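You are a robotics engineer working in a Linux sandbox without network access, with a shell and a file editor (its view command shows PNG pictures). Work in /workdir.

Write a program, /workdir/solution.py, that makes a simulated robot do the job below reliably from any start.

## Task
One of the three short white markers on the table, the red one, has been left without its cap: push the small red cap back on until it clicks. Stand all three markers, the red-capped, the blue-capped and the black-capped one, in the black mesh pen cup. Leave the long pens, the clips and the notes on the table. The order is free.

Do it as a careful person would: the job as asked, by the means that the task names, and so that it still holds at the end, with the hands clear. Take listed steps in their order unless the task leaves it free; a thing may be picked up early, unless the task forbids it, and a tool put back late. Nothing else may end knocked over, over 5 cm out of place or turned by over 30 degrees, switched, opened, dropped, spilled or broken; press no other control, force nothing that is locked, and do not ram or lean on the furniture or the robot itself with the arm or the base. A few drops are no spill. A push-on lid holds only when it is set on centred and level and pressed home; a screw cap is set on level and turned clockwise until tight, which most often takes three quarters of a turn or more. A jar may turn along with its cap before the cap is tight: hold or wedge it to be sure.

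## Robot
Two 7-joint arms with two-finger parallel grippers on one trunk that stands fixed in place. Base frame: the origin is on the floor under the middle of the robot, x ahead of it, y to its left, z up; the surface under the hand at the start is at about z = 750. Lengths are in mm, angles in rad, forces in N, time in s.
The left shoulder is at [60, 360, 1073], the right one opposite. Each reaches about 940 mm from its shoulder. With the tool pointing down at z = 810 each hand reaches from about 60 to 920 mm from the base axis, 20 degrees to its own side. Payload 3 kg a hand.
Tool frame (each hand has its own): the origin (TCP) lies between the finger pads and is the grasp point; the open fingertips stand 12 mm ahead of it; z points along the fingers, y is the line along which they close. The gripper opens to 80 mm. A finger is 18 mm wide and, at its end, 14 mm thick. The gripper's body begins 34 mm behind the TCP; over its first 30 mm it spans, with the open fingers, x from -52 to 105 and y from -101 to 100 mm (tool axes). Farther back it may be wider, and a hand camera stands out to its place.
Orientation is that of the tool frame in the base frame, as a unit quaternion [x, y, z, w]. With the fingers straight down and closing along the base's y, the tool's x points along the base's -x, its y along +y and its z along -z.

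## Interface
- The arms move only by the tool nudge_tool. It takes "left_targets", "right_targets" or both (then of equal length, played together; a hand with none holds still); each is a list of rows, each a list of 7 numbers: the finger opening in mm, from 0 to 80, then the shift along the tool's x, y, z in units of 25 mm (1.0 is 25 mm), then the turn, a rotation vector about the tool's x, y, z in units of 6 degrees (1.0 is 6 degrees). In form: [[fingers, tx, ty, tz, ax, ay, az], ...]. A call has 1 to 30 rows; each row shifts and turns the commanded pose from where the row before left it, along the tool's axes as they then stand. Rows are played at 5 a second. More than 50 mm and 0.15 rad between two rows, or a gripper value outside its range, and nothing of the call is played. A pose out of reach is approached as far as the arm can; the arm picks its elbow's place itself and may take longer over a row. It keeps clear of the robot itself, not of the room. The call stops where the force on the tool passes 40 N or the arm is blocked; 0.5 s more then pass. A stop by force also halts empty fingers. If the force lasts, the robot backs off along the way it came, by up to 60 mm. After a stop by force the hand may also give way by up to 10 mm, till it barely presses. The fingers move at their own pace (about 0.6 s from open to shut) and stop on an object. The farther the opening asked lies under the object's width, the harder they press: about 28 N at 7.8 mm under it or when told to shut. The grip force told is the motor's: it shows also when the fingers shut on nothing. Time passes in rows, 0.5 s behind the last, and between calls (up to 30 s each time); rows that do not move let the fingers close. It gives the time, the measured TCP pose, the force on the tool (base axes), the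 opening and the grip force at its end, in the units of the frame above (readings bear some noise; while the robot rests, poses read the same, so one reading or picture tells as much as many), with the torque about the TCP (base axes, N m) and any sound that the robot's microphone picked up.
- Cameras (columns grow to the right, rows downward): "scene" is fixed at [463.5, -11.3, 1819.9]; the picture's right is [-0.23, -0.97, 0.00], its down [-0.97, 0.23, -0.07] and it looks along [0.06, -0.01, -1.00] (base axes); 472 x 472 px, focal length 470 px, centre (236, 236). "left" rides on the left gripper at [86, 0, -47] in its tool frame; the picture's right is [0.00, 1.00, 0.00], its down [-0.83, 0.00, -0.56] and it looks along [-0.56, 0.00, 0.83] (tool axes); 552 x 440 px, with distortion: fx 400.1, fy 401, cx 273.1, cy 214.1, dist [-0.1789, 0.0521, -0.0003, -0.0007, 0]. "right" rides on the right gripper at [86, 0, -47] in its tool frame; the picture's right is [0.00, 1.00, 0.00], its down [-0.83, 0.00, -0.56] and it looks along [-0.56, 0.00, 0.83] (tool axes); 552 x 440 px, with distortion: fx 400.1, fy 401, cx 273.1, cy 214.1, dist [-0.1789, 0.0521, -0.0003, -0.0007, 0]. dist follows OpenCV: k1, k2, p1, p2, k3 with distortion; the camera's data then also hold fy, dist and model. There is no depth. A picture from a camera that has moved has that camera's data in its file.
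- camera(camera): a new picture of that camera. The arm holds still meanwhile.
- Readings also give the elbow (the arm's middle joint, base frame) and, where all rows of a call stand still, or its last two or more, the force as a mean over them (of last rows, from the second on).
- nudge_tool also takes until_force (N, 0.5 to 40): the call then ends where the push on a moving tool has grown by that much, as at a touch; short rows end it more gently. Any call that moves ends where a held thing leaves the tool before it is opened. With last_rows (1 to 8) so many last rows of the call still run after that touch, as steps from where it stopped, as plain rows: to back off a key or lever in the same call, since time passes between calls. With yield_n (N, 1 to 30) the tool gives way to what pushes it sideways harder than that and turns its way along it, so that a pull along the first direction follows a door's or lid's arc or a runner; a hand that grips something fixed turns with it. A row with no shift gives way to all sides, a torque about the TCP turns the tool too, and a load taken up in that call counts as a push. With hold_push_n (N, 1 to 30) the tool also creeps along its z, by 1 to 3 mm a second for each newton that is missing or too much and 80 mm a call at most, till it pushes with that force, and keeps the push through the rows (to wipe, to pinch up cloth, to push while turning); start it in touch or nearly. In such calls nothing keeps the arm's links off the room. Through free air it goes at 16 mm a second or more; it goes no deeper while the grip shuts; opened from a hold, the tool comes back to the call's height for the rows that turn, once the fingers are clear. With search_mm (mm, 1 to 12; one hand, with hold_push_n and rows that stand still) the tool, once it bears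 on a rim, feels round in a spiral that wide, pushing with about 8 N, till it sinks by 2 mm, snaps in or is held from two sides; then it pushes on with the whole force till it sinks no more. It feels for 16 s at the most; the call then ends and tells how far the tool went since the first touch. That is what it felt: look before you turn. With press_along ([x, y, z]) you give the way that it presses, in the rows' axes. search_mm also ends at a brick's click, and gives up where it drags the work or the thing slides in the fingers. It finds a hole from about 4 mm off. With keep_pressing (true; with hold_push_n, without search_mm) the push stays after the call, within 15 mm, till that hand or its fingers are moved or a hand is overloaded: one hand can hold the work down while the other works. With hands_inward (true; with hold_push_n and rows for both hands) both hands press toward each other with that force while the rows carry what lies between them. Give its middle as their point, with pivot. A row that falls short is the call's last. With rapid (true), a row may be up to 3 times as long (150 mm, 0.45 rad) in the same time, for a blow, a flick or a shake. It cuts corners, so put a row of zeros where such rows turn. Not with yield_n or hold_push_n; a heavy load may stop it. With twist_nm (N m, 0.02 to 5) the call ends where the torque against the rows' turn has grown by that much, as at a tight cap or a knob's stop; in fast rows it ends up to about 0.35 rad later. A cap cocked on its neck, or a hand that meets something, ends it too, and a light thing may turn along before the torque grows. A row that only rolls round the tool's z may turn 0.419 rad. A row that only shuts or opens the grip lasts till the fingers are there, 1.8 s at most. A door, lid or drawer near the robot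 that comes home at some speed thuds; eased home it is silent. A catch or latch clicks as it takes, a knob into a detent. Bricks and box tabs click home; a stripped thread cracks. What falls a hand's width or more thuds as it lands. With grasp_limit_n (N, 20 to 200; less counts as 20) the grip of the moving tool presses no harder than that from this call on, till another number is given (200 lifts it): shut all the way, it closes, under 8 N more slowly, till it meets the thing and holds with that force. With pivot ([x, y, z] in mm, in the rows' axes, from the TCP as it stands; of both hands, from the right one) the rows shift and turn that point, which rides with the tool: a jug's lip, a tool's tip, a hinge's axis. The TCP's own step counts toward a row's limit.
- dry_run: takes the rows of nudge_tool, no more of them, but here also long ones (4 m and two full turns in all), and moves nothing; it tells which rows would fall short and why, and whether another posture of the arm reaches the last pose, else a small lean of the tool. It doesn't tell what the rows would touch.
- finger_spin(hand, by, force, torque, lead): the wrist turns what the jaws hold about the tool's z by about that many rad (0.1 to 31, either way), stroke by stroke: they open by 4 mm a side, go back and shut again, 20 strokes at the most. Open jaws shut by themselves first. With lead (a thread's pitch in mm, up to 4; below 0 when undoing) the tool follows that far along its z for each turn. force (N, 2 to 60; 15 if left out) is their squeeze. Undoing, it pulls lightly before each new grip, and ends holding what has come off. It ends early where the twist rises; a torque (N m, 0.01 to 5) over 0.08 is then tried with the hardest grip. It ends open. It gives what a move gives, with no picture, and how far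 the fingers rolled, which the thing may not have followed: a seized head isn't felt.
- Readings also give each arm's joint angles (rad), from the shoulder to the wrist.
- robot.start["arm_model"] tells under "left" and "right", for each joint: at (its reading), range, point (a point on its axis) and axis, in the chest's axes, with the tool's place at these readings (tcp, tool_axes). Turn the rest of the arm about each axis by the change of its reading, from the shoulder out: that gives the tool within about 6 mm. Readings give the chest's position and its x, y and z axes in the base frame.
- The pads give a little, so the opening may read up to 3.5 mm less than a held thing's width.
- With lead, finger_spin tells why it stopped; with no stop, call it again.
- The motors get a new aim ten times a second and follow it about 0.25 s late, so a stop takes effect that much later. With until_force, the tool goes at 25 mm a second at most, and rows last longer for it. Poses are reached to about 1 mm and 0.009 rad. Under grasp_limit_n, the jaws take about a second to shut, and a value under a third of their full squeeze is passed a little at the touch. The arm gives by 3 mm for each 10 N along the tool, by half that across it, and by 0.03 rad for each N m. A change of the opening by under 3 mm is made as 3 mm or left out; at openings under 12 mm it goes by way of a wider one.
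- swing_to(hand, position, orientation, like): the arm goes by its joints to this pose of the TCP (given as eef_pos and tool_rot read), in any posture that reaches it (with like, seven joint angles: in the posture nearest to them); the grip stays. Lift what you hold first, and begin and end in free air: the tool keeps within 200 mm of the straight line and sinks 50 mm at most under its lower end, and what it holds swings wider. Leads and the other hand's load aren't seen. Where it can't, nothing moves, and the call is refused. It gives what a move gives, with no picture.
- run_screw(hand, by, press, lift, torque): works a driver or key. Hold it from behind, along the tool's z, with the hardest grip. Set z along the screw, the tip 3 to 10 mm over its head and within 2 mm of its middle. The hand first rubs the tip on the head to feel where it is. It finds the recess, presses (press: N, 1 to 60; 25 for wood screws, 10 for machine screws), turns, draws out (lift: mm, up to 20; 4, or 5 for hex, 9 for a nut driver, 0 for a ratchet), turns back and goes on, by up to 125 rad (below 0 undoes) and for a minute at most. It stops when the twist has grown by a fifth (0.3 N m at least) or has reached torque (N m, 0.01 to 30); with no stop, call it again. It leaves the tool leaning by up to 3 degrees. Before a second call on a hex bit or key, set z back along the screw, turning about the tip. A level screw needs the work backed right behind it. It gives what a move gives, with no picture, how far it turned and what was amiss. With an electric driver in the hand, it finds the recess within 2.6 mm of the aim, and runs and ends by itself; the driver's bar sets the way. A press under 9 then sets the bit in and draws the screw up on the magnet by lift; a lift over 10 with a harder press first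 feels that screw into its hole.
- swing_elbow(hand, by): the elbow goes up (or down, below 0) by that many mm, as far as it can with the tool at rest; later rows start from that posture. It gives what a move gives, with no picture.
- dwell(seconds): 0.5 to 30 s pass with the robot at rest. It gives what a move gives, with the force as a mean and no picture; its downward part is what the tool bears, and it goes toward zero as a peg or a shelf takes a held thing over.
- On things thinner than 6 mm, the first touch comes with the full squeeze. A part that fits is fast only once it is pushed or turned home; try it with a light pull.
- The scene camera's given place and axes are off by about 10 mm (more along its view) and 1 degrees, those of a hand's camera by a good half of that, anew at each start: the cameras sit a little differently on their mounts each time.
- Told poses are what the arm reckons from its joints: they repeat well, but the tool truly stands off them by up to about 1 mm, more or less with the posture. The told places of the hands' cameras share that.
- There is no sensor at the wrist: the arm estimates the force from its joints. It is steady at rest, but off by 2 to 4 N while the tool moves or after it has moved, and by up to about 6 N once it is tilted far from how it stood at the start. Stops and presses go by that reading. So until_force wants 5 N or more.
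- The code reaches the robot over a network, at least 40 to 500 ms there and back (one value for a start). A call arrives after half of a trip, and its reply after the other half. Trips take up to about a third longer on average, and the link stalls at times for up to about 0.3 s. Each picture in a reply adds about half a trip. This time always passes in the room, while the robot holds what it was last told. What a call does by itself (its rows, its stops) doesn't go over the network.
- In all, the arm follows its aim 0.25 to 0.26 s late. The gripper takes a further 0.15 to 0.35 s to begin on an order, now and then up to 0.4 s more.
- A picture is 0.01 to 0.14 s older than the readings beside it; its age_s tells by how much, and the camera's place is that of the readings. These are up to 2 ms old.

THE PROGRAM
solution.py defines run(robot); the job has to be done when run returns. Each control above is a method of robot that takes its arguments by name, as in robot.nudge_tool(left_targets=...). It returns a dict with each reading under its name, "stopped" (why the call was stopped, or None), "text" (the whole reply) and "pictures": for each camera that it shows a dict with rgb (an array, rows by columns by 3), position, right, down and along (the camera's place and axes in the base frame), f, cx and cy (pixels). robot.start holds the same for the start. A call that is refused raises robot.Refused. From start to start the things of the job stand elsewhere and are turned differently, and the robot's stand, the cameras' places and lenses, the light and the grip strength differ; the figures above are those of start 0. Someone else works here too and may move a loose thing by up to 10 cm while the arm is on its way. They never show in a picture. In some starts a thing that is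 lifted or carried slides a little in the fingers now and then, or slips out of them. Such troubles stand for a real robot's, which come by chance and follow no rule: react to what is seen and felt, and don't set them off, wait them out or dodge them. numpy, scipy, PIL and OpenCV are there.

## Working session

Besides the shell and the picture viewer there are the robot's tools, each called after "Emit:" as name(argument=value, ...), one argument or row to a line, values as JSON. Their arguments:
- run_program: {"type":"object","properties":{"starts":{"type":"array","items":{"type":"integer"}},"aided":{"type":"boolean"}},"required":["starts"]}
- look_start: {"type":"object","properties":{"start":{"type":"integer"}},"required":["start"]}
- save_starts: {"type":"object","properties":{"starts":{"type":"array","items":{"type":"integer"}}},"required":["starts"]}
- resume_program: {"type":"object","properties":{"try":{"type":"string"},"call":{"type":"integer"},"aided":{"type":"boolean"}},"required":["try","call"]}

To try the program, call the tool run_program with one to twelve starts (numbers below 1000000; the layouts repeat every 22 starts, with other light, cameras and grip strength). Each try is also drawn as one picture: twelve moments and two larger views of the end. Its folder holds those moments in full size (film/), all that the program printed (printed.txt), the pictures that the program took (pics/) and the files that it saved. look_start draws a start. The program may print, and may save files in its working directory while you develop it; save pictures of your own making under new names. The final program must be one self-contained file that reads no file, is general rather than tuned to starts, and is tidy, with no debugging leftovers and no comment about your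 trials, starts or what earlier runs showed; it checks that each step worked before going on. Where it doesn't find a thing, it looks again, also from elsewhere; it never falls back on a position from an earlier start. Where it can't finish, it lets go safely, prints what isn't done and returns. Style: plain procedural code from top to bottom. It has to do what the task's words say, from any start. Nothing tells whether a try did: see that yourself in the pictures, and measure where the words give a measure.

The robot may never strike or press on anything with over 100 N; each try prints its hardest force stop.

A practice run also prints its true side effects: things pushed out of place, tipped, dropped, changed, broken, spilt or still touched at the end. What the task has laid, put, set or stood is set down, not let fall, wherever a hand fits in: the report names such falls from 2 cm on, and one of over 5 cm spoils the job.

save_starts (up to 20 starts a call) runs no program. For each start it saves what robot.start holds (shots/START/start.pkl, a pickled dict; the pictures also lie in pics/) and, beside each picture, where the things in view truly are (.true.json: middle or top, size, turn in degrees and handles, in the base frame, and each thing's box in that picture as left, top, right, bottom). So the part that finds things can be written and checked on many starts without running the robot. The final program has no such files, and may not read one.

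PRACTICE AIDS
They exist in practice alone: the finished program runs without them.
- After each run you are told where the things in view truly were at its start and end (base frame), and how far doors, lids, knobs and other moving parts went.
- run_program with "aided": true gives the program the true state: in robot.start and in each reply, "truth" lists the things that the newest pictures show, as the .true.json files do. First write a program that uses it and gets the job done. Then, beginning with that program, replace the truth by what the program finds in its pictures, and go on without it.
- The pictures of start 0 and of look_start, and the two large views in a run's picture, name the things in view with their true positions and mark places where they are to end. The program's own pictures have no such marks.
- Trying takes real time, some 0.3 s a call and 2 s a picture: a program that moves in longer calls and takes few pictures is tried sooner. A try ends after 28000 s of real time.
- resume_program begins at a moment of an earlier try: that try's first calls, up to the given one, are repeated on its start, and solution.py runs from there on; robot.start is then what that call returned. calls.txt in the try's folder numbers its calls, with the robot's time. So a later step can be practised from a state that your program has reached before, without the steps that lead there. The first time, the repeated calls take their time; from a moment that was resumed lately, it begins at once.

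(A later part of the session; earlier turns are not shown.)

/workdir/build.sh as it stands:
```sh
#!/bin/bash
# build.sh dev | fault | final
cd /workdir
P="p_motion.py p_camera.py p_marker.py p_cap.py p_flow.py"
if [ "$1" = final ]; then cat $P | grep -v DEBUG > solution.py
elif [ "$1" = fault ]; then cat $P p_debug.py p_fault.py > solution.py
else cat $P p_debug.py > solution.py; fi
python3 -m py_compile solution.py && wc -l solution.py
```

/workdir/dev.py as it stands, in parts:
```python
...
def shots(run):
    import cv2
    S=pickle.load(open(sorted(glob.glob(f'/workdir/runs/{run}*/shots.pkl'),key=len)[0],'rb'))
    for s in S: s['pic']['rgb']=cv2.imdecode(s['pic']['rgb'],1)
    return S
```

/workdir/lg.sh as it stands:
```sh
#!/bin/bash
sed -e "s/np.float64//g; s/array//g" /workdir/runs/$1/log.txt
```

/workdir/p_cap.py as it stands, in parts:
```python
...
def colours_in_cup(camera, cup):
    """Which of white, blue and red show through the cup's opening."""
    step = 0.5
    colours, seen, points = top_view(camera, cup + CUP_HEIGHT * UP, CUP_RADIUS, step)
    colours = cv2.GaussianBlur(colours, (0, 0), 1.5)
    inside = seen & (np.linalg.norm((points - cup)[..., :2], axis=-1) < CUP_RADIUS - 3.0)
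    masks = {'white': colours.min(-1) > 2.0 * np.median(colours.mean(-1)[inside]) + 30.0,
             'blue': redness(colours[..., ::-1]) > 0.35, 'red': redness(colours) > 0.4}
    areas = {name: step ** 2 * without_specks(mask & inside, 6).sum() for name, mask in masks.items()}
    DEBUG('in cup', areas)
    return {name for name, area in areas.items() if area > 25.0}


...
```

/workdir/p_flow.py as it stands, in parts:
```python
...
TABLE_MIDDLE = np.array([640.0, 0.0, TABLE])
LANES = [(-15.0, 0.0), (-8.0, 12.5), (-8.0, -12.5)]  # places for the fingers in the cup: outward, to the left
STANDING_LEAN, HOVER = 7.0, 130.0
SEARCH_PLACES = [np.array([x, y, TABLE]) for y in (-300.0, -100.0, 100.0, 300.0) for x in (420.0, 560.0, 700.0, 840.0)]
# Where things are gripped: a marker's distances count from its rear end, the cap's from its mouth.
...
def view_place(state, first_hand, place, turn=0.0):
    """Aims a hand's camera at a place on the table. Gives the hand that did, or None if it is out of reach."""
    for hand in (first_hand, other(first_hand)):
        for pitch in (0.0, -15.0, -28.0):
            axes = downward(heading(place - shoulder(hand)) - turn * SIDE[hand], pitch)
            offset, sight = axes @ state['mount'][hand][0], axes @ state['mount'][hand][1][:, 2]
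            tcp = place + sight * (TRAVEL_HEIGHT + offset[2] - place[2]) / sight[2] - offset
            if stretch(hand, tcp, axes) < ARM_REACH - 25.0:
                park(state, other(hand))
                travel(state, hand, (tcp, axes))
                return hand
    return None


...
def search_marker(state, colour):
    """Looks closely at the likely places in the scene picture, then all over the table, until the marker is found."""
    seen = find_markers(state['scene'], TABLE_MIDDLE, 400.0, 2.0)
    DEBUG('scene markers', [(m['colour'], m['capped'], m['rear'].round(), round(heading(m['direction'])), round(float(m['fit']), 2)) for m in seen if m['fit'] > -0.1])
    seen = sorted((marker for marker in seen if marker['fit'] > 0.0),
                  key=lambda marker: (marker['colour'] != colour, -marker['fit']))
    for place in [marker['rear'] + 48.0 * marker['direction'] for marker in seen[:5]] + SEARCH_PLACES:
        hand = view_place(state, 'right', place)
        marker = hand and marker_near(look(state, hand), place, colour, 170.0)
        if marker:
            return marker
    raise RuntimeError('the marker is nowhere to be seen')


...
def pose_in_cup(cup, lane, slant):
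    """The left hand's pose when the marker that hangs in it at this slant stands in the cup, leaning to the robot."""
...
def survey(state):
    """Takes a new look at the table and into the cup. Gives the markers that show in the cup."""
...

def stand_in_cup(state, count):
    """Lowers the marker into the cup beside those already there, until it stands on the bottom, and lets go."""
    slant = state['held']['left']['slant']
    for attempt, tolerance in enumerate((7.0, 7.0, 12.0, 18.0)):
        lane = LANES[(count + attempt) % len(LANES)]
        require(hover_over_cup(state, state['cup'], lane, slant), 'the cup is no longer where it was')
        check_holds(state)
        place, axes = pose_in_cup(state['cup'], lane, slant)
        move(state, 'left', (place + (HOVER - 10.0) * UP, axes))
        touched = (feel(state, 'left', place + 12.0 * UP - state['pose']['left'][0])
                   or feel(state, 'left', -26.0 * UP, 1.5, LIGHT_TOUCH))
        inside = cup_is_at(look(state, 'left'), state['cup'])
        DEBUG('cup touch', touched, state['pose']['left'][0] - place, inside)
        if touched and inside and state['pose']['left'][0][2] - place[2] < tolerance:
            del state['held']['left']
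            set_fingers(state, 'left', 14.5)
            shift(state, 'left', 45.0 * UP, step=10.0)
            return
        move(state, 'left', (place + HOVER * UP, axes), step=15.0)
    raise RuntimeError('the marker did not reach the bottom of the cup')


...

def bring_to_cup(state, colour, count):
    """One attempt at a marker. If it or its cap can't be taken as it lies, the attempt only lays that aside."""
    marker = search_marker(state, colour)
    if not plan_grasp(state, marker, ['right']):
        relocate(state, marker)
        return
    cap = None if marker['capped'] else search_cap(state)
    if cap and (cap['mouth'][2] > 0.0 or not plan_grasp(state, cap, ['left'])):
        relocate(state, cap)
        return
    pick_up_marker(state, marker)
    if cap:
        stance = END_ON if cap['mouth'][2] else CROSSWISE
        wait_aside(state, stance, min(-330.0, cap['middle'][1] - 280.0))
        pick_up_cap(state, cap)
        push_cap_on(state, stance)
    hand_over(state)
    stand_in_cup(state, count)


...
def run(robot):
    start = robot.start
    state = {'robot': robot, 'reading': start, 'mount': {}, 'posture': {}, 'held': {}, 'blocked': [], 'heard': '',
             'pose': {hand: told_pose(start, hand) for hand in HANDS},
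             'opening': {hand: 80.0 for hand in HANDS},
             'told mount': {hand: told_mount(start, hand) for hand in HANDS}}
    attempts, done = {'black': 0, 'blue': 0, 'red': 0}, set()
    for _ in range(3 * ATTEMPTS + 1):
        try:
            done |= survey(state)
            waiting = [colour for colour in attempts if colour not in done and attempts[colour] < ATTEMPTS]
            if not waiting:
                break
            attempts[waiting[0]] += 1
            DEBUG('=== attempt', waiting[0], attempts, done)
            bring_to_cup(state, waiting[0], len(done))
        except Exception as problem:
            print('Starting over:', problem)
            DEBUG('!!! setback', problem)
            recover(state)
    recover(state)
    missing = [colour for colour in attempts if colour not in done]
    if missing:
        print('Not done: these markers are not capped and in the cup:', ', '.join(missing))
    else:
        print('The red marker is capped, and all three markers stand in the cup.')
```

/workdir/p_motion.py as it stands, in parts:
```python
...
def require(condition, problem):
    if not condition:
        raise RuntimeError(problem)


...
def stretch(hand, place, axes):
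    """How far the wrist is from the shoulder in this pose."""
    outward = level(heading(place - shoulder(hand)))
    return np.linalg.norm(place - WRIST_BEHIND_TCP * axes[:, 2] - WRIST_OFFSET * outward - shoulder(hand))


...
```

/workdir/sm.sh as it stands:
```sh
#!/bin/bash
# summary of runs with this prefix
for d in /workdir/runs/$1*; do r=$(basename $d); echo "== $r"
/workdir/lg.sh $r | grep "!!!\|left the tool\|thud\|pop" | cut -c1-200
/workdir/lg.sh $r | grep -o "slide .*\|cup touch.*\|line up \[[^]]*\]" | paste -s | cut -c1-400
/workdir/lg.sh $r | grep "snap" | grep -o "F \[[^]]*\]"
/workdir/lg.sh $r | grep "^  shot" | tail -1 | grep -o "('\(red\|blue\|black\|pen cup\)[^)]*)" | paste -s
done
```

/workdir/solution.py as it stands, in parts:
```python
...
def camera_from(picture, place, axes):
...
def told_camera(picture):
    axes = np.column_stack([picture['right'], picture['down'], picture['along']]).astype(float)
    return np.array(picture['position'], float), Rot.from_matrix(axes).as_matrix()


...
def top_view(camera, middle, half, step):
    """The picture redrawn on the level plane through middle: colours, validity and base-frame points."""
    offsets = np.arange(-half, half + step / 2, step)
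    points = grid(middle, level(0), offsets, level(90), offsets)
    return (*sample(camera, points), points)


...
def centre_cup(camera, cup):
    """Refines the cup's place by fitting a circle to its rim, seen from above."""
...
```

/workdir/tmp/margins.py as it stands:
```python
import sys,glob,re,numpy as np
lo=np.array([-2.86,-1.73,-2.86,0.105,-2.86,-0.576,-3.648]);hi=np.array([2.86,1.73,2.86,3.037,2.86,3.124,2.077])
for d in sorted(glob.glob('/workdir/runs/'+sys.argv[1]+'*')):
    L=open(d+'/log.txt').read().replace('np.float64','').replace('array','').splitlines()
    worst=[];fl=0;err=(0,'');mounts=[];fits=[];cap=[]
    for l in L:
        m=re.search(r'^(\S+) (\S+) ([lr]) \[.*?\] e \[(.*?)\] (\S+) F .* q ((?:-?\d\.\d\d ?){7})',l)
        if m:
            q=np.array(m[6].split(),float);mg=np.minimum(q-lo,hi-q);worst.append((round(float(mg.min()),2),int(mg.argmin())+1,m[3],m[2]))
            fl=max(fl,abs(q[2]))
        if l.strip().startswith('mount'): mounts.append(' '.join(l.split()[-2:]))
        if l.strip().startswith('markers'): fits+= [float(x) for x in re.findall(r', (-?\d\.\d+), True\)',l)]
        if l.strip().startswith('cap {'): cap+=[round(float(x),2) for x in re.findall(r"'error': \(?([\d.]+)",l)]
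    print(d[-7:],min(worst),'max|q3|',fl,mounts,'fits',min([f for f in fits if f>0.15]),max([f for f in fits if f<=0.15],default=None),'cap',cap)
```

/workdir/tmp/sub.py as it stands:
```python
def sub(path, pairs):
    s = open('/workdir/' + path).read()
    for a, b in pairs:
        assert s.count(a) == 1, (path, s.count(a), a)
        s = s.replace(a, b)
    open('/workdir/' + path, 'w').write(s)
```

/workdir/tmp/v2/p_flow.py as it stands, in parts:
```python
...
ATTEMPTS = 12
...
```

View /workdir/tmp/m.png

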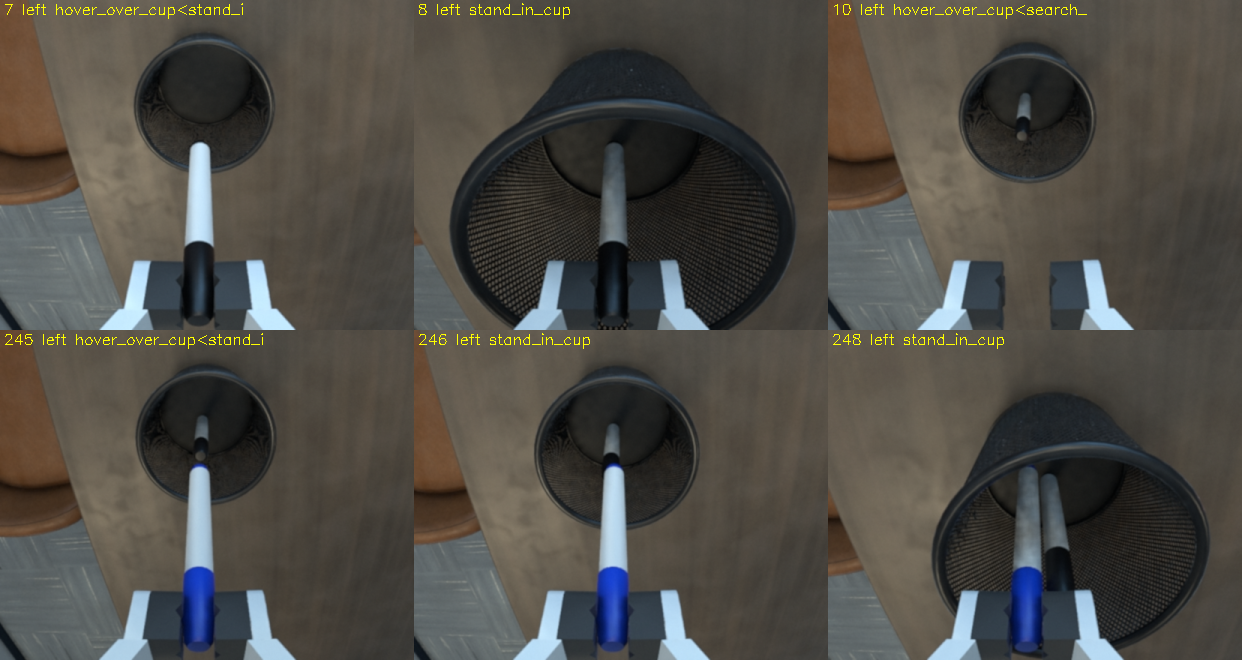

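```bash
cd /workdir && cat dev.py | head -30; cat > tmp/t_white.py <<'EOF'
import sys; sys.path.insert(0,'/workdir')
import glob, os, numpy as np, cv2, dev
import solution as S
rows=[]
for d in sorted(glob.glob('/workdir/runs/0[12][0-9]_*')):
    run=os.path.basename(d)
    if run<'016' or not os.path.exists(d+'/shots.pkl'): continue
    seenk=set()
    for i,s in enumerate(dev.shots(run)):
        if s['tag']!='hover_over_cup<search_cup' or not s['true']: continue
        cup=[t for t in s['true'] if t[0]=='pen cup']
        if not cup: continue
        c=np.r_[cup[0][1][:2],750.]
        n=tuple((t[0][:4],t[3]) for t in s['true'] if t[0] in('red marker','blue marker','black marker') and np.linalg.norm(np.array(t[1][:2])-c[:2])<45)
        if len(n)>1 or n in seenk: continue
        seenk.add(n)
        pl,ax=S.told_camera(s['pic']); tm=s['told_mount']['left']; m=s['mount']['left']
        tool=ax@tm[1].T; tcp=pl-tool@tm[0]
        cam=S.camera_from(s['pic'],tcp+tool@m[0],tool@m[1]); c=S.centre_cup(cam,c)
        col,seen,pts=S.top_view(cam,c+96*S.UP,45,0.5); col=cv2.GaussianBlur(col,(0,0),1.5)
        ins=seen&(np.linalg.norm((pts-c)[...,:2],axis=-1)<42)
        med=np.median(col.mean(-1)[ins]); w=cv2.morphologyEx(col.min(-1)*ins,cv2.MORPH_OPEN,np.ones((6,6),np.uint8))
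        lev=np.sort(w.ravel())[-100]
        rows.append((len(n),run[4:],round(float(med)),round(float(lev)),round(float((lev+10)/(med+10)),2),n))
for k in (0,1):
    r=sorted([x for x in rows if x[0]==k],key=lambda x:x[4]); print(k,len(r)); 
    for x in (r[-5:] if k==0 else r[:7]): print('  ',x)
EOF
cd /workdir/tmp && python3 t_white.py
```

```text
import pickle,glob,time,json
G={}
def load(*parts):
    src=''.join(open(f'/workdir/{p}.py').read() for p in parts)
    G['DEBUG']=lambda *a: print('   dbg',*a)
    exec(src,G); return G
def shots(run):
    import cv2
    S=pickle.load(open(sorted(glob.glob(f'/workdir/runs/{run}*/shots.pkl'),key=len)[0],'rb'))
    for s in S: s['pic']['rgb']=cv2.imdecode(s['pic']['rgb'],1)
    return S
0 25
   (0, 'start45', 35, 51, 1.35, ())
   (0, 'start110', 32, 48, 1.36, ())
   (0, 'start24', 23, 35, 1.37, ())
   (0, 'start27', 27, 41, 1.37, ())
   (0, 'start39', 23, 37, 1.42, ())
1 25
   (1, 'start35', 36, 90, 2.16, (('blac', 0),))
   (1, 'start35', 34, 142, 3.46, (('blac', 21),))
   (1, 'start25', 44, 186, 3.63, (('blac', 20),))
   (1, 'start28', 29, 135, 3.7, (('blac', 18),))
   (1, 'start34', 56, 235, 3.71, (('blac', 22),))
   (1, 'start124', 35, 161, 3.79, (('blac', 20),))
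   (1, 'start102', 29, 142, 3.87, (('blac', 21),))
```

```bash
cd /workdir && python3 - <<'EOF'
import sys; sys.path.insert(0,'/workdir/tmp')
from sub import sub
sub('p_cap.py', [
("colours.min(-1) > 2.0 * np.median(colours.mean(-1)[inside]) + 30.0,", "colours.min(-1) > 1.9 * np.median(colours.mean(-1)[inside]) + 10.0,"),
])
sub('p_flow.py', [
("""LANES = [(-15.0, 0.0), (-8.0, 12.5), (-8.0, -12.5)]  # places for the fingers in the cup: outward, to the left
STANDING_LEAN, HOVER = 7.0, 130.0
""", """LANES = [(-19.0, 0.0), (-11.0, 12.5), (-11.0, -12.5)]  # places for the fingers in the cup: outward, to the left
STANDING_LEAN, HOVER = 11.0, 130.0  # a marker is let go leaning enough to come to rest on the wall, out of the way
"""),
("""    \"\"\"Looks closely at the likely places in the scene picture, then all over the table, until the marker is found.\"\"\"
""", """    \"\"\"Looks closely at the likely places in the scene picture, then all over the table. Gives None if in vain.\"\"\"
"""),
("""    raise RuntimeError('the marker is nowhere to be seen')
""", """    return None
"""),
("""def stand_in_cup(state, count):""", """def stand_in_cup(state):"""),
("""    for attempt, tolerance in enumerate((7.0, 7.0, 12.0, 18.0)):
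        lane = LANES[(count + attempt) % len(LANES)]
""", """    for attempt, tolerance in enumerate((7.0, 7.0, 7.0, 18.0, 18.0, 18.0)):
        lane = LANES[(len(state['done']) + attempt) % len(LANES)]
"""),
("""def bring_to_cup(state, colour, count):""", """def bring_to_cup(state, colour):"""),
("""    marker = search_marker(state, colour)
    if not plan_grasp""", """    marker = search_marker(state, colour)
    if not marker:
        # One that was stood in the cup and is not on the table is hidden among the others.
        require(colour in state['stood'], f'the {colour} marker is nowhere to be seen')
        state['done'].add(colour)
        return
    if not plan_grasp"""),
("""    stand_in_cup(state, count)
""", """    stand_in_cup(state)
    state['stood'].add(colour)
"""),
("""'mount': {}, 'posture': {}, 'held': {}, 'blocked': [], 'heard': '',
""", """'heard': '', 'mount': {}, 'posture': {},
             'held': {}, 'blocked': [], 'stood': set(), 'done': set(),
"""),
("""    attempts, done = {'black': 0, 'blue': 0, 'red': 0}, set()
""", """    attempts = {'black': 0, 'blue': 0, 'red': 0}
"""),
("""            done |= survey(state)
            waiting = [colour for colour in attempts if colour not in done and attempts[colour] < ATTEMPTS]
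""", """            state['done'] |= {colour for colour in survey(state) if attempts[colour]}
            waiting = [colour for colour in attempts if colour not in state['done'] and attempts[colour] < ATTEMPTS]
"""),
("attempts, done)\n            bring_to_cup(state, waiting[0], len(done))", "attempts, state['done'])\n            bring_to_cup(state, waiting[0])"),
("if colour not in done]", "if colour not in state['done']]"),
])
EOF
./build.sh dev; cd tmp; python3 - <<'EOF'
import sys; sys.path.insert(0,'/workdir')
import numpy as np, solution as S
for c in [(617,338),(752,140),(825,201),(856,64),(902,219),(908,255),(930,150),(900,50),(1000,250)]:
    cup=np.r_[c,750.]
    lean=np.degrees(np.arccos(-S.pose_in_cup(cup,S.LANES[1],0.0)[1][2,2])); slant=min(lean-S.STANDING_LEAN,16)
    out=[]
    for lane in S.LANES:
        p,a=S.pose_in_cup(cup,lane,slant); l=np.degrees(np.arccos(-a[2,2]))
        # finger corners below the rim, opening 14.5
        pts=np.array([[x,y,z] for x in(-9,9) for y in(-21.3,21.3) for z in np.arange(-10,12.1,1)])@a.T+p
        low=pts[pts[:,2]<846]
        out.append((round(l-slant),round(S.stretch('left',p+130*S.UP,a)),round(np.linalg.norm((low-cup)[:,:2],axis=1).max(),1)))
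    print(c,round(slant),out)
EOF
```

```text
1182 solution.py
(617, 338) 0 [(11, 425, np.float64(35.0)), (11, 433, np.float64(39.2)), (11, 433, np.float64(39.2))]
(752, 140) 0 [(11, 590, np.float64(35.0)), (11, 597, np.float64(39.2)), (11, 597, np.float64(39.2))]
(825, 201) 0 [(11, 644, np.float64(35.0)), (11, 652, np.float64(39.2)), (11, 652, np.float64(39.2))]
(856, 64) 4 [(11, 697, np.float64(35.1)), (11, 705, np.float64(39.2)), (11, 705, np.float64(39.2))]
(902, 219) 4 [(11, 701, np.float64(35.1)), (11, 709, np.float64(39.2)), (11, 709, np.float64(39.2))]
(908, 255) 4 [(11, 702, np.float64(35.1)), (11, 710, np.float64(39.2)), (11, 710, np.float64(39.2))]
(930, 150) 16 [(11, 700, np.float64(35.5)), (11, 708, np.float64(39.5)), (11, 708, np.float64(39.5))]
(900, 50) 16 [(11, 700, np.float64(35.5)), (11, 708, np.float64(39.5)), (11, 708, np.float64(39.5))]
(1000, 250) 16 [(17, 731, np.float64(37.1)), (17, 739, np.float64(40.5)), (17, 739, np.float64(40.5))]
```

Emit:
run_program(
  starts=[35,60,61,62],
  aided=true,
)

```text
start 35: the program ran to its end; ended at 364 s after 156 calls; force stops 0; side effects: none; picture: runs/022_start35/film.png
truly, at the start (base frame, mm): red marker middle [809.0, -106.0, 755.0], turned 15.0 degrees; pen cup middle [732.0, 302.0, 799.0], turned -133.0 degrees; blue marker middle [469.0, -85.0, 755.0], turned 0.0 degrees; black marker middle [543.0, 179.0, 755.0], turned -30.0 degrees; marker cap middle [563.0, 213.0, 755.0], turned -30.0 degrees; black pen button middle [572.0, -222.0, 756.0], slid to -0.0 (shut 0.0, open 7.0); memo note middle [596.0, -105.0, 750.0], its own corners [[628.0, -148.0, 750.0], [639.0, -73.0, 750.0], [564.0, -61.0, 750.0], [552.0, -136.0, 750.0]], 100% lying open; pen cap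 middle [633.0, -108.0, 755.0], turned 81.0 degrees; gel pen middle [638.0, -192.0, 755.0], turned 113.0 degrees; gel pen middle [644.0, -73.0, 761.0], turned -147.0 degrees; black pen button middle [688.0, -132.0, 768.0], slid to -0.0 (shut 0.0, open 7.0); small pink clip jaw middle [604.0, -54.0, 755.0], turned to -0.0 degrees (shut 0.0, open 36.0); medium pink clip jaw middle [654.0, -165.0, 756.0], turned to -0.0 degrees (shut 0.0, open 36.0); upper small pink clip handle middle [615.0, -67.0, 754.0], turned to -0.0 degrees (shut 0.0, open 165.0); memo note middle [607.0, -207.0, 750.0], its own corners [[588.0, -257.0, 750.0], [657.0, -226.0, 750.0], [627.0, -157.0, 750.0], [557.0, -187.0, 750.0]], 100% lying open; memo note middle [643.0, -133.0, 751.0], its own corners [[678.0, -92.0, 751.0], [603.0, -98.0, 751.0], [609.0, -173.0, 756.0], [684.0, -168.0, 750.0]], 100% lying open
truly, at the end (base frame, mm): red marker middle [716.0, 293.0, 798.0], turned 141.0 degrees; pen cup middle [731.0, 304.0, 799.0], turned -135.0 degrees; blue marker middle [718.0, 317.0, 797.0], turned 140.0 degrees; black marker middle [712.0, 304.0, 798.0], turned -174.0 degrees; marker cap middle [697.0, 305.0, 835.0], turned -174.0 degrees; marker cap middle [700.0, 315.0, 832.0], turned 140.0 degrees; black pen button middle [572.0, -222.0, 756.0], slid to -0.0 (shut 0.0, open 7.0); marker cap middle [700.0, 293.0, 834.0], turned 159.0 degrees; storage box lid middle [737.0, -534.0, 827.0], turned to 182.3 degrees (shut 0.0, open 182.0); memo note middle [607.0, -207.0, 750.0], its own corners [[588.0, -257.0, 750.0], [657.0, -226.0, 750.0], [627.0, -157.0, 750.0], [557.0, -187.0, 750.0]], 100% lying open; storage box middle [728.0, -389.0, 798.0], turned -87.0 degrees; gel pen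 middle [638.0, -192.0, 755.0], turned 113.0 degrees; phone middle [590.0, -732.0, 754.0], turned 84.0 degrees; memo note middle [696.0, -220.0, 750.0], its own corners [[735.0, -184.0, 750.0], [659.0, -181.0, 750.0], [657.0, -257.0, 750.0], [733.0, -260.0, 750.0]], 100% lying open; medium pink clip jaw middle [654.0, -165.0, 756.0], turned to -0.0 degrees (shut 0.0, open 36.0); medium binder clip middle [653.0, -166.0, 753.0], turned 58.0 degrees
truly, parts that move: black pen button slides from 0 (shut) to 7 (open) mm: -0 at the start, -0 to -0 on the way, -0 at the end; small pink clip jaw turns from 0 (shut) to 36 (open) degrees: -0 at the start, -0 to -0 on the way, -0 at the end; medium pink clip jaw turns from 0 (shut) to 36 (open) degrees: -0 at the start, -0 to -0 on the way, -0 at the end; upper small pink clip handle turns from 0 (shut) to 165 (open) degrees: -0 at the start, -0 to -0 on the way, -0 at the end; storage box lid turns from 0 (shut) to 182 (open) degrees: 182.3 at the start, 182.3 to 182.3 on the way, 182.3 at the end; clear pen refill slides from 0 (shut) to 7 (open) mm: -0 at the start, -0 to -0 on the way, -0 at the end; black pen refill slides from 0 (shut) to 7 (open) mm: -0 at the start, -0 to -0 on the way, -0 at the end; medium green clip jaw turns from 0 (shut) to 36 (open) degrees: -0 at the start, -0 to -0 on the way, -0 at the end
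The red marker is capped, and all three markers stand in the cup.

start 60: the program ran to its end; ended at 349 s after 148 calls; force stops 0; side effects: none; picture: runs/022_start60/film.png
truly, at the start (base frame, mm): red marker middle [809.0, -156.0, 755.0], turned 15.0 degrees; pen cup middle [617.0, 338.0, 799.0], turned 174.0 degrees; blue marker middle [469.0, -135.0, 755.0], turned 0.0 degrees; black marker middle [543.0, 129.0, 755.0], turned -30.0 degrees; black pen button middle [571.0, -272.0, 756.0], slid to -0.0 (shut 0.0, open 7.0); gel pen middle [638.0, -242.0, 755.0], turned 113.0 degrees; memo note middle [607.0, -257.0, 750.0], its own corners [[588.0, -307.0, 750.0], [657.0, -276.0, 750.0], [627.0, -207.0, 750.0], [557.0, -237.0, 750.0]], 100% lying open; medium pink clip jaw middle [654.0, -215.0, 756.0], turned to -0.0 degrees (shut 0.0, open 36.0); medium binder clip middle [653.0, -215.0, 753.0], turned 58.0 degrees; memo note middle [696.0, -270.0, 750.0], its own corners [[735.0, -234.0, 750.0], [659.0, -231.0, 750.0], [657.0, -307.0, 750.0], [733.0, -310.0, 750.0]], 100% lying open; large green clip jaw middle [722.0, -260.0, 758.0], turned to -0.0 degrees (shut 0.0, open 36.0); black pen button middle [693.0, -178.0, 766.0], slid to -0.0 (shut 0.0, open 7.0); upper medium pink clip handle middle [666.0, -196.0, 754.0], turned to -0.0 degrees (shut 0.0, open 163.0); black pen refill middle [700.0, -218.0, 756.0], slid to -0.0 (shut 0.0, open 7.0); lower medium pink clip handle middle [666.0, -196.0, 752.0], turned to -0.0 degrees (shut 0.0, open 163.0); pen cap middle [630.0, -166.0, 755.0], turned 83.0 degrees
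truly, at the end (base frame, mm): red marker middle [605.0, 327.0, 796.0], turned 151.0 degrees; pen cup middle [617.0, 338.0, 799.0], turned 174.0 degrees; blue marker middle [606.0, 350.0, 797.0], turned 152.0 degrees; black marker middle [600.0, 340.0, 798.0], turned -162.0 degrees; marker cap middle [584.0, 341.0, 834.0], turned -162.0 degrees; marker cap middle [588.0, 351.0, 832.0], turned 152.0 degrees; marker cap middle [586.0, 330.0, 831.0], turned 173.0 degrees; black pen button middle [571.0, -272.0, 756.0], slid to -0.0 (shut 0.0, open 7.0); memo note middle [607.0, -257.0, 750.0], its own corners [[588.0, -307.0, 750.0], [657.0, -276.0, 750.0], [627.0, -207.0, 750.0], [557.0, -237.0, 750.0]], 100% lying open; gel pen middle [638.0, -242.0, 755.0], turned 113.0 degrees; storage box middle [728.0, -439.0, 798.0], turned -87.0 degrees; storage box lid middle [737.0, -584.0, 827.0], turned to 182.3 degrees (shut 0.0, open 182.0); medium pink clip jaw middle [654.0, -215.0, 756.0], turned to -0.0 degrees (shut 0.0, open 36.0); medium binder clip middle [653.0, -215.0, 753.0], turned 58.0 degrees; memo note middle [696.0, -270.0, 750.0], its own corners [[735.0, -234.0, 750.0], [659.0, -231.0, 750.0], [657.0, -307.0, 750.0], [733.0, -310.0, 750.0]], 100% lying open; memo note middle [596.0, -154.0, 750.0], its own corners [[628.0, -198.0, 750.0], [639.0, -123.0, 750.0], [564.0, -111.0, 750.0], [553.0, -186.0, 750.0]], 100% lying open
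truly, parts that move: black pen button slides from 0 (shut) to 7 (open) mm: -0 at the start, -0 to -0 on the way, -0 at the end; medium pink clip jaw turns from 0 (shut) to 36 (open) degrees: -0 at the start, -0 to -0 on the way, -0 at the end; large green clip jaw turns from 0 (shut) to 36 (open) degrees: -0 at the start, -0 to -0 on the way, -0 at the end; upper medium pink clip handle turns from 0 (shut) to 163 (open) degrees: -0 at the start, -0 to -0 on the way, -0 at the end; black pen refill slides from 0 (shut) to 7 (open) mm: -0 at the start, -0 to -0 on the way, -0 at the end; lower medium pink clip handle turns from 0 (shut) to 163 (open) degrees: -0 at the start, -0 to -0 on the way, -0 at the end; storage box lid turns from 0 (shut) to 182 (open) degrees: 182.3 at the start, 182.3 to 182.3 on the way, 182.3 at the end; clear pen refill slides from 0 (shut) to 7 (open) mm: -0 at the start, -0 to -0 on the way, -0 at the end
The red marker is capped, and all three markers stand in the cup.

start 61: the program ran to its end; ended at 342 s after 168 calls; force stops 1, the hardest at 40 N; side effects: none; picture: runs/022_start61/film.png
truly, at the start (base frame, mm): red marker middle [759.0, -106.0, 755.0], turned 15.0 degrees; pen cup middle [856.0, 64.0, 799.0], turned -133.0 degrees; blue marker middle [419.0, -85.0, 755.0], turned 0.0 degrees; black marker middle [493.0, 179.0, 755.0], turned -30.0 degrees; marker cap middle [513.0, 213.0, 755.0], turned -30.0 degrees; black pen button middle [521.0, -221.0, 756.0], slid to -0.0 (shut 0.0, open 7.0); gel pen middle [588.0, -192.0, 755.0], turned 113.0 degrees; memo note middle [557.0, -207.0, 750.0], its own corners [[538.0, -257.0, 750.0], [607.0, -226.0, 750.0], [577.0, -157.0, 750.0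], [507.0, -187.0, 750.0]], 100% lying open; medium pink clip jaw middle [604.0, -164.0, 756.0], turned to -0.0 degrees (shut 0.0, open 36.0); storage box middle [678.0, -389.0, 798.0], turned -87.0 degrees; marker cap middle [460.0, 19.0, 763.0], turned -90.0 degrees; medium binder clip middle [603.0, -165.0, 753.0], turned 58.0 degrees; memo note middle [646.0, -220.0, 750.0], its own corners [[685.0, -184.0, 750.0], [609.0, -181.0, 750.0], [607.0, -257.0, 750.0], [683.0, -260.0, 750.0]], 100% lying open; black pen button middle [635.0, -134.0, 767.0], slid to -0.0 (shut 0.0, open 7.0); large green clip jaw middle [672.0, -210.0, 758.0], turned to -0.0 degrees (shut 0.0, open 36.0); large binder clip middle [672.0, -211.0, 754.0], turned 110.0 degrees
truly, at the end (base frame, mm): red marker middle [839.0, 58.0, 797.0], turned 130.0 degrees; pen cup middle [856.0, 64.0, 799.0], turned -133.0 degrees; blue marker middle [848.0, 80.0, 797.0], turned 130.0 degrees; black marker middle [838.0, 70.0, 798.0], turned -179.0 degrees; black pen button middle [521.0, -221.0, 756.0], slid to -0.0 (shut 0.0, open 7.0); storage box lid middle [687.0, -534.0, 827.0], turned to 182.3 degrees (shut 0.0, open 182.0); storage box middle [678.0, -389.0, 798.0], turned -87.0 degrees; memo note middle [557.0, -207.0, 750.0], its own corners [[538.0, -257.0, 750.0], [607.0, -226.0, 750.0], [577.0, -157.0, 750.0], [507.0, -187.0, 750.0]], 100% lying open; gel pen middle [588.0, -192.0, 755.0], turned 113.0 degrees; memo note middle [646.0, -220.0, 750.0], its own corners [[685.0, -184.0, 750.0], [609.0, -181.0, 750.0], [607.0, -257.0, 750.0], [683.0, -260.0, 750.0]], 100% lying open; phone middle [540.0, -732.0, 754.0], turned 84.0 degrees; medium pink clip jaw middle [604.0, -164.0, 756.0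], turned to -0.0 degrees (shut 0.0, open 36.0); medium binder clip middle [603.0, -165.0, 753.0], turned 58.0 degrees; large green clip jaw middle [672.0, -210.0, 758.0], turned to -0.0 degrees (shut 0.0, open 36.0); large binder clip middle [672.0, -211.0, 754.0], turned 110.0 degrees; upper medium pink clip handle middle [616.0, -145.0, 754.0], turned to -0.0 degrees (shut 0.0, open 163.0)
truly, parts that move: black pen button slides from 0 (shut) to 7 (open) mm: -0 at the start, -0 to -0 on the way, -0 at the end; medium pink clip jaw turns from 0 (shut) to 36 (open) degrees: -0 at the start, -0 to -0 on the way, -0 at the end; large green clip jaw turns from 0 (shut) to 36 (open) degrees: -0 at the start, -0 to -0 on the way, -0 at the end; black pen refill slides from 0 (shut) to 7 (open) mm: -0 at the start, -0 to -0 on the way, -0 at the end; storage box lid turns from 0 (shut) to 182 (open) degrees: 182.3 at the start, 182.3 to 182.3 on the way, 182.3 at the end; upper medium pink clip handle turns from 0 (shut) to 163 (open) degrees: -0 at the start, -0 to -0 on the way, -0 at the end; clear pen button slides from 0 (shut) to 7 (open) mm: -0 at the start, -0 to -0 on the way, -0 at the end; lower medium green clip handle turns from 0 (shut) to 163 (open) degrees: -0 at the start, -0 to -0 on the way, -0 at the end
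The red marker is capped, and all three markers stand in the cup.

start 62: the program ran to its end; ended at 336 s after 154 calls; force stops 0; side effects: none; picture: runs/022_start62/film.png
truly, at the start (base frame, mm): red marker middle [809.0, -156.0, 755.0], turned 15.0 degrees; pen cup middle [908.0, 255.0, 799.0], turned -46.0 degrees; blue marker middle [469.0, -135.0, 755.0], turned 0.0 degrees; black marker middle [543.0, 129.0, 755.0], turned -30.0 degrees; black pen button middle [572.0, -272.0, 756.0], slid to -0.0 (shut 0.0, open 7.0); gel pen middle [638.0, -242.0, 755.0], turned 113.0 degrees; pen cap middle [630.0, -169.0, 755.0], turned 84.0 degrees; memo note middle [607.0, -257.0, 750.0], its own corners [[588.0, -307.0, 750.0], [657.0, -276.0, 750.0], [627.0, -207.0, 750.0], [557.0, -237.0, 750.0]], 100% lying open; memo note middle [596.0, -155.0, 750.0], its own corners [[628.0, -198.0, 750.0], [639.0, -123.0, 750.0], [564.0, -111.0, 750.0], [552.0, -186.0, 750.0]], 100% lying open; medium pink clip jaw middle [654.0, -215.0, 756.0], turned to -0.0 degrees (shut 0.0, open 36.0); black pen button middle [683.0, -187.0, 767.0], slid to -0.0 (shut 0.0, open 7.0); medium binder clip middle [653.0, -216.0, 753.0], turned 58.0 degrees; memo note middle [643.0, -183.0, 751.0], its own corners [[678.0, -142.0, 751.0], [603.0, -148.0, 751.0], [609.0, -223.0, 756.0], [684.0, -218.0, 750.0]], 100% lying open; gel pen middle [643.0, -126.0, 761.0], turned -150.0 degrees; upper medium pink clip handle middle [666.0, -196.0, 754.0], turned to -0.0 degrees (shut 0.0, open 163.0); upper small pink clip handle middle [615.0, -117.0, 754.0], turned to -0.0 degrees (shut 0.0, open 165.0)
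truly, at the end (base frame, mm): red marker middle [891.0, 242.0, 798.0], turned 148.0 degrees; pen cup middle [907.0, 254.0, 799.0], turned -44.0 degrees; blue marker middle [892.0, 265.0, 798.0], turned 143.0 degrees; black marker middle [885.0, 253.0, 799.0], turned -167.0 degrees; black pen button middle [572.0, -272.0, 756.0], slid to -0.0 (shut 0.0, open 7.0); memo note middle [607.0, -257.0, 750.0], its own corners [[588.0, -307.0, 750.0], [657.0, -276.0, 750.0], [627.0, -207.0, 750.0], [557.0, -238.0, 750.0]], 100% lying open; gel pen middle [638.0, -242.0, 755.0], turned 113.0 degrees; storage box middle [728.0, -439.0, 798.0], turned -87.0 degrees; storage box lid middle [737.0, -584.0, 827.0], turned to 182.3 degrees (shut 0.0, open 182.0); medium pink clip jaw middle [654.0, -215.0, 756.0], turned to -0.0 degrees (shut 0.0, open 36.0); medium binder clip middle [653.0, -216.0, 753.0], turned 58.0 degrees; memo note middle [696.0, -270.0, 750.0], its own corners [[735.0, -234.0, 750.0], [659.0, -231.0, 750.0], [657.0, -307.0, 750.0], [733.0, -310.0, 750.0]], 100% lying open; memo note middle [596.0, -155.0, 750.0], its own corners [[628.0, -198.0, 750.0], [640.0, -123.0, 750.0], [564.0, -111.0, 750.0], [552.0, -186.0, 750.0]], 100% lying open; pen cap middle [630.0, -166.0, 755.0], turned 83.0 degrees; memo note middle [643.0, -183.0, 751.0], its own corners [[678.0, -142.0, 751.0], [603.0, -148.0, 751.0], [609.0, -223.0, 756.0], [684.0, -218.0, 750.0]], 100% lying open; upper medium pink clip handle middle [666.0, -196.0, 754.0], turned to -0.0 degrees (shut 0.0, open 163.0)
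truly, parts that move: black pen button slides from 0 (shut) to 7 (open) mm: -0 at the start, -0 to -0 on the way, -0 at the end; medium pink clip jaw turns from 0 (shut) to 36 (open) degrees: -0 at the start, -0 to -0 on the way, -0 at the end; upper medium pink clip handle turns from 0 (shut) to 163 (open) degrees: -0 at the start, -0 to -0 on the way, -0 at the end; upper small pink clip handle turns from 0 (shut) to 165 (open) degrees: -0 at the start, -0 to -0 on the way, -0 at the end; storage box lid turns from 0 (shut) to 182 (open) degrees: 182.3 at the start, 182.3 to 182.3 on the way, 182.3 at the end; black pen refill slides from 0 (shut) to 7 (open) mm: -0 at the start, -0 to -0 on the way, -0 at the end; clear pen refill slides from 0 (shut) to 7 (open) mm: -0 at the start, -0 to -0 on the way, -0 at the end; small pink clip jaw turns from 0 (shut) to 36 (open) degrees: -0 at the start, -0 to -0 on the way, -0 at the end
The red marker is capped, and all three markers stand in the cup.
```

```bash
cd /workdir; ./sm.sh 022 | cut -c1-300; python3 tmp/margins.py 022; for d in runs/022*; do ./lg.sh $(basename $d) | grep "^  shot [0-9]* left stand_in_cup" | grep -o "('\(red\|blue\|black\)', \[[0-9]*, -\?[0-9]*, \(79[0-9]\|80[0-9]\)\][^)]*)" | sed -e "s/\[.*\], //" | paste -s; done
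```

```text
== 022_start35
slide -2.0	cup touch True [-1.6  0.1  1.5] True	slide -2.5	cup touch True [-0.9  2.1  0.2] True	line up [ 0.  -1.7 -2.2]	line up [0.2 0.3 0.2]	slide -3.0	cup touch True [-1.4  0.7  0. ] True
F [-3.2, 10.7, 7.3]
('red', [716, 293, 798], 141.0, 23)	('pen cup', [731, 304, 799], -135.0, 0)	('blue', [718, 317, 797], 140.0, 27)	('black', [712, 304, 798], -174.0, 21)
== 022_start60
slide -1.0	cup touch True [-0.   0.2  0.8] True	slide -2.75	cup touch True [1.  0.1 0.4] True	line up [-5.   0.6 -2.2]	line up [0.2 0.1 0.7]	slide -3.5	cup touch True [2.1 0.2 0.9] True
F [-0.3, 7.5, 3.8]
('red', [605, 327, 796], 151.0, 28)	('pen cup', [617, 338, 799], 174.0, 0)	('blue', [606, 350, 797], 152.0, 27)	('black', [600, 340, 798], -162.0, 23)
== 022_start61
slide -2.25	cup touch True [-1.4 -0.3 -0.2] True	slide -2.0	cup touch True [-1.2  0.7 -0.6] True	line up [ 2.  -1.7 -1.4]	line up [0.2 0.7 0.1]	slide -1.75	cup touch True [-0.6 -2.   1.8] True
F [-3.3, 9.3, 5.1]
('red', [839, 58, 797], 130.0, 25)	('pen cup', [856, 64, 799], -133.0, 0)	('blue', [848, 80, 797], 130.0, 26)	('black', [838, 70, 798], -179.0, 20)
== 022_start62
slide -0.25	cup touch True [-1.5 -0.8  0.4] True	slide -0.75	cup touch True [-0.1 -0.2  1.4] True	line up [-1.   0.4  1. ]	line up [-0.5  0.4  0.2]	slide -1.25	cup touch True [-1.  -2.3  0.2] True
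F [-2.8, 4.9, 7.4]
('red', [891, 242, 798], 148.0, 23)	('pen cup', [907, 254, 799], -44.0, 0)	('blue', [892, 265, 798], 143.0, 24)	('black', [885, 253, 799], -167.0, 18)
start35 (0.23, 7, 'l', 'feel<stand_in_cup') max|q3| 0.85 ['36 40', '40 40'] fits 0.64 None cap [0.22, 0.3, 0.15, 0.2]
start60 (0.1, 6, 'l', 'push_cap_on') max|q3| 2.33 ['36 40', '40 40'] fits 0.53 -0.18 cap [0.27, 0.49, 0.14, 0.23]
start61 (0.24, 4, 'l', 'park<pick_up_marker') max|q3| 0.86 ['37 40', '36 36'] fits 0.63 None cap [0.21, 0.24, 0.16, 0.22]
start62 (0.23, 4, 'r', 'park<view_place') max|q3| 0.86 ['33 40', '40 40'] fits 0.53 None cap [0.27, 0.41, 0.19, 0.3]
('black', -163.0, 11)	('blue', 148.0, 11)	('black', -162.0, 21)	('red', 148.0, 11)	('blue', 140.0, 27)	('black', -174.0, 21)
('black', -164.0, 11)	('blue', 154.0, 11)	('black', -162.0, 23)	('red', 153.0, 11)	('blue', 152.0, 27)	('black', -162.0, 23)
('black', -179.0, 12)	('blue', 136.0, 13)	('black', -178.0, 20)	('red', 132.0, 11)	('blue', 130.0, 26)	('black', -179.0, 20)
('black', -164.0, 11)	('blue', 148.0, 11)	('black', -164.0, 18)	('red', 146.0, 12)	('blue', 145.0, 24)	('black', -165.0, 18)
```

```bash
cd /workdir; ./lg.sh 022_start61 | grep "stopped" | grep -v "grown\|force on the tool has" | cut -c1-260 | head -14; echo; ./lg.sh 022_start61 | grep -v "^ " | awk '{print}' | sed -e 's/ w \[[^]]*\]//' | grep -n "feel<close_on" | cut -c1-200; echo; ./lg.sh 022_start60 | grep " l \[" | sed -e 's/ w \[[^]]*\]//; s/ F \[[^]]*\]//' | grep -A14 "approach<pick_up_cap" | cut -c1-130 | head -18
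```

```text
41.5 feel<close_on r [483.5 162.9 763.9] e [0.6 0.6 8.4] 0.0 F [-0.1, -2.0, 1.9] w [(24.2, 0.1), (26.6, 0.1)] q 0.23 0.96 0.63 1.80 -1.12 0.40 -2.60  stopped in row 6 (right hand): the force on the tool passed its limit at 40
90.7 feel<stand_in_cup l [836.4  70.7 846.9] e [ 0.  -1.  15.5] 0.1 F [0.3, -0.7, 1.3] w [(9.4, 19.8), (30.2, 0.1)] q 0.55 1.11 -0.33 1.02 0.38 0.79 -3.29  stopped in row 12 (left hand): the force on the tool changed by as much as 
132.8 feel<close_on r [ 419.4 -104.2  764.1] e [0.6 0.4 8.9] 0.0 F [0.4, -1.1, 2.1] w [(14.4, 0.2), (30.2, 0.0)] q 0.30 0.43 0.34 2.51 0.94 0.19 0.98  stopped in row 6 (right hand): the force on the tool changed by as much as 
173.0 feel<stand_in_cup l [849.8  81.6 846.3] e [ 0.6  0.5 13.3] 0.1 F [-1.4, -1.5, 0.7] w [(9.4, 20.2), (30.0, 0.1)] q 0.50 1.16 -0.30 0.93 0.35 0.83 -3.29  stopped in row 14 (left hand): the force on the tool changed by as much as 
229.9 feel<close_on r [ 763.6 -122.7  763.7] e [0.6 0.4 9.3] 0.2 F [-1.1, -2.9, 2.5] w [(14.4, 0.1), (26.0, 0.1)] q 0.18 1.04 0.12 1.27 0.28 0.85 1.37  stopped in row 7 (right hand): the force on the tool changed by as much as 
312.8 feel<stand_in_cup l [841.2  56.  848.8] e [ 0.7 -0.2 15.3] 0.1 F [-0.9, -1.5, -0.9] w [(9.8, 20.1), (30.0, 0.0)] q 0.52 1.16 -0.28 0.91 0.31 0.85 -3.24  stopped in row 11 (left hand): the force on the tool changed by as much as 

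12:39.9 feel<close_on r [482.9 162.3 769.5] e [ 0.3 -1.4  0.9] 0.0 F [0.2, -1.4, 2.0] q 0.22 0.95 0.64 1.81 -1.11 0.40 -2.61  
13:41.5 feel<close_on r [483.5 162.9 763.9] e [0.6 0.6 8.4] 0.0 F [-0.1, -2.0, 1.9] q 0.23 0.96 0.63 1.80 -1.12 0.40 -2.60  stopped in row 6 (right hand): the force on the tool passed its limit at 40
44:131.0 feel<close_on r [ 418.8 -104.6  769.2] e [-0.  -0.8  0.6] 0.0 F [-0.7, -2.1, 1.8] q 0.30 0.41 0.33 2.52 0.94 0.20 0.99  
45:132.8 feel<close_on r [ 419.4 -104.2  764.1] e [0.6 0.4 8.9] 0.0 F [0.4, -1.1, 2.1] q 0.30 0.43 0.34 2.51 0.94 0.19 0.98  stopped in row 6 (right hand): the force on the tool changed by as much as 
79:227.9 feel<close_on r [ 763.  -123.1  768.4] e [ 0.3  0.4 -0.2] 0.5 F [0.5, -1.4, 2.5] q 0.18 1.03 0.13 1.28 0.28 0.86 1.37  
80:229.9 feel<close_on r [ 763.6 -122.7  763.7] e [0.6 0.4 9.3] 0.2 F [-1.1, -2.9, 2.5] q 0.18 1.04 0.12 1.27 0.28 0.85 1.37  stopped in row 7 (right hand): the force on the tool changed by as much as
87:245.7 feel<close_on l [459.1  21.9 770.5] e [-0.2  0.8 -0.5] 0.0 F [-0.1, -0.8, 0.8] q 0.58 0.51 0.10 2.28 -0.16 0.36 -0.67  

243.5 approach<pick_up_cap l [509.4 -27.9 884.4] e [-0.8 -0.2 -0.6] 0.2 q 0.41 0.41 0.31 2.05 -0.19 0.70 -0.66  
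245.3 approach<pick_up_cap l [510.5 -28.9 810.3] e [-0.3 -1.2  0.3] 0.1 q 0.45 0.56 0.26 2.03 -0.26 0.57 -0.61  
247.2 close_on<pick_up_cap l [509.7 -28.3 810.7] e [-1.2 -0.3  0.1] 0.4 q 0.44 0.56 0.27 2.04 -0.25 0.56 -0.62  
249.5 feel<close_on l [511.3 -26.9 769.8] e [ 0.4  1.1 -1.2] 0.0 q 0.46 0.65 0.24 2.01 -0.29 0.50 -0.60  
250.9 set_fingers<close_on l [511.3 -26.9 770. ] e [0.  0.  0.2] 0.0 q 0.46 0.65 0.24 2.01 -0.29 0.50 -0.60  
252.4 close_on<pick_up_cap l [511.5 -27.5 802.4] e [ 0.2 -0.6  0.4] 0.1 q 0.44 0.58 0.26 2.03 -0.26 0.56 -0.61  
257.7 carry<meet l [459.  106.8 856.4] e [-0.  -0.1  0.5] 0.4 q -1.04 1.29 1.41 2.64 0.93 -0.38 -0.81  
263.8 feel<meet l [461.4  94.8 847. ] e [-0.5  0.3 -0.9] 0.0 q -0.99 1.35 1.39 2.62 0.88 -0.44 -0.79  
265.7 line_up_cap<push_cap_on l [463.4  89.  846.5] e [ 0.1 -0.4  0.5] 0.0 q -0.97 1.36 1.39 2.61 0.87 -0.45 -0.79  
269.5 feel<push_cap_on l [468.3  72.2 833.5] e [ 0.2  0.3 -0.5] 0.0 q -0.91 1.39 1.35 2.57 0.79 -0.47 -0.73  
270.9 push_cap_on l [469.   71.  832.5] e [0.3 0.4 0.1] 0.0 q -0.90 1.39 1.34 2.56 0.79 -0.47 -0.73  
272.2 push_cap_on l [469.3  69.3 831.3] e [-0.1 -0.1 -0.1] 0.0 q -0.90 1.40 1.34 2.56 0.78 -0.47 -0.73  
273.5 push_cap_on l [469.8  68.2 830.2] e [0.1 0.5 0. ] 0.0 q -0.89 1.40 1.34 2.56 0.78 -0.48 -0.73  
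274.9 push_cap_on l [470.   67.5 830. ] e [-0.2  0.9  0.9] 0.0 q -0.88 1.37 1.32 2.57 0.72 -0.46 -0.66  
276.3 push_cap_on l [470.4  66.  828.9] e [-0.   0.1  0. ] 0.1 q -0.88 1.38 1.32 2.56 0.72 -0.47 -0.66 snap 
277.7 set_fingers<push_cap_on l [470.2  63.8 827.8] e [-0.2 -2.2 -1.1] 0.4 q -0.87 1.39 1.32 2.56 0.72 -0.46 -0.66  
```

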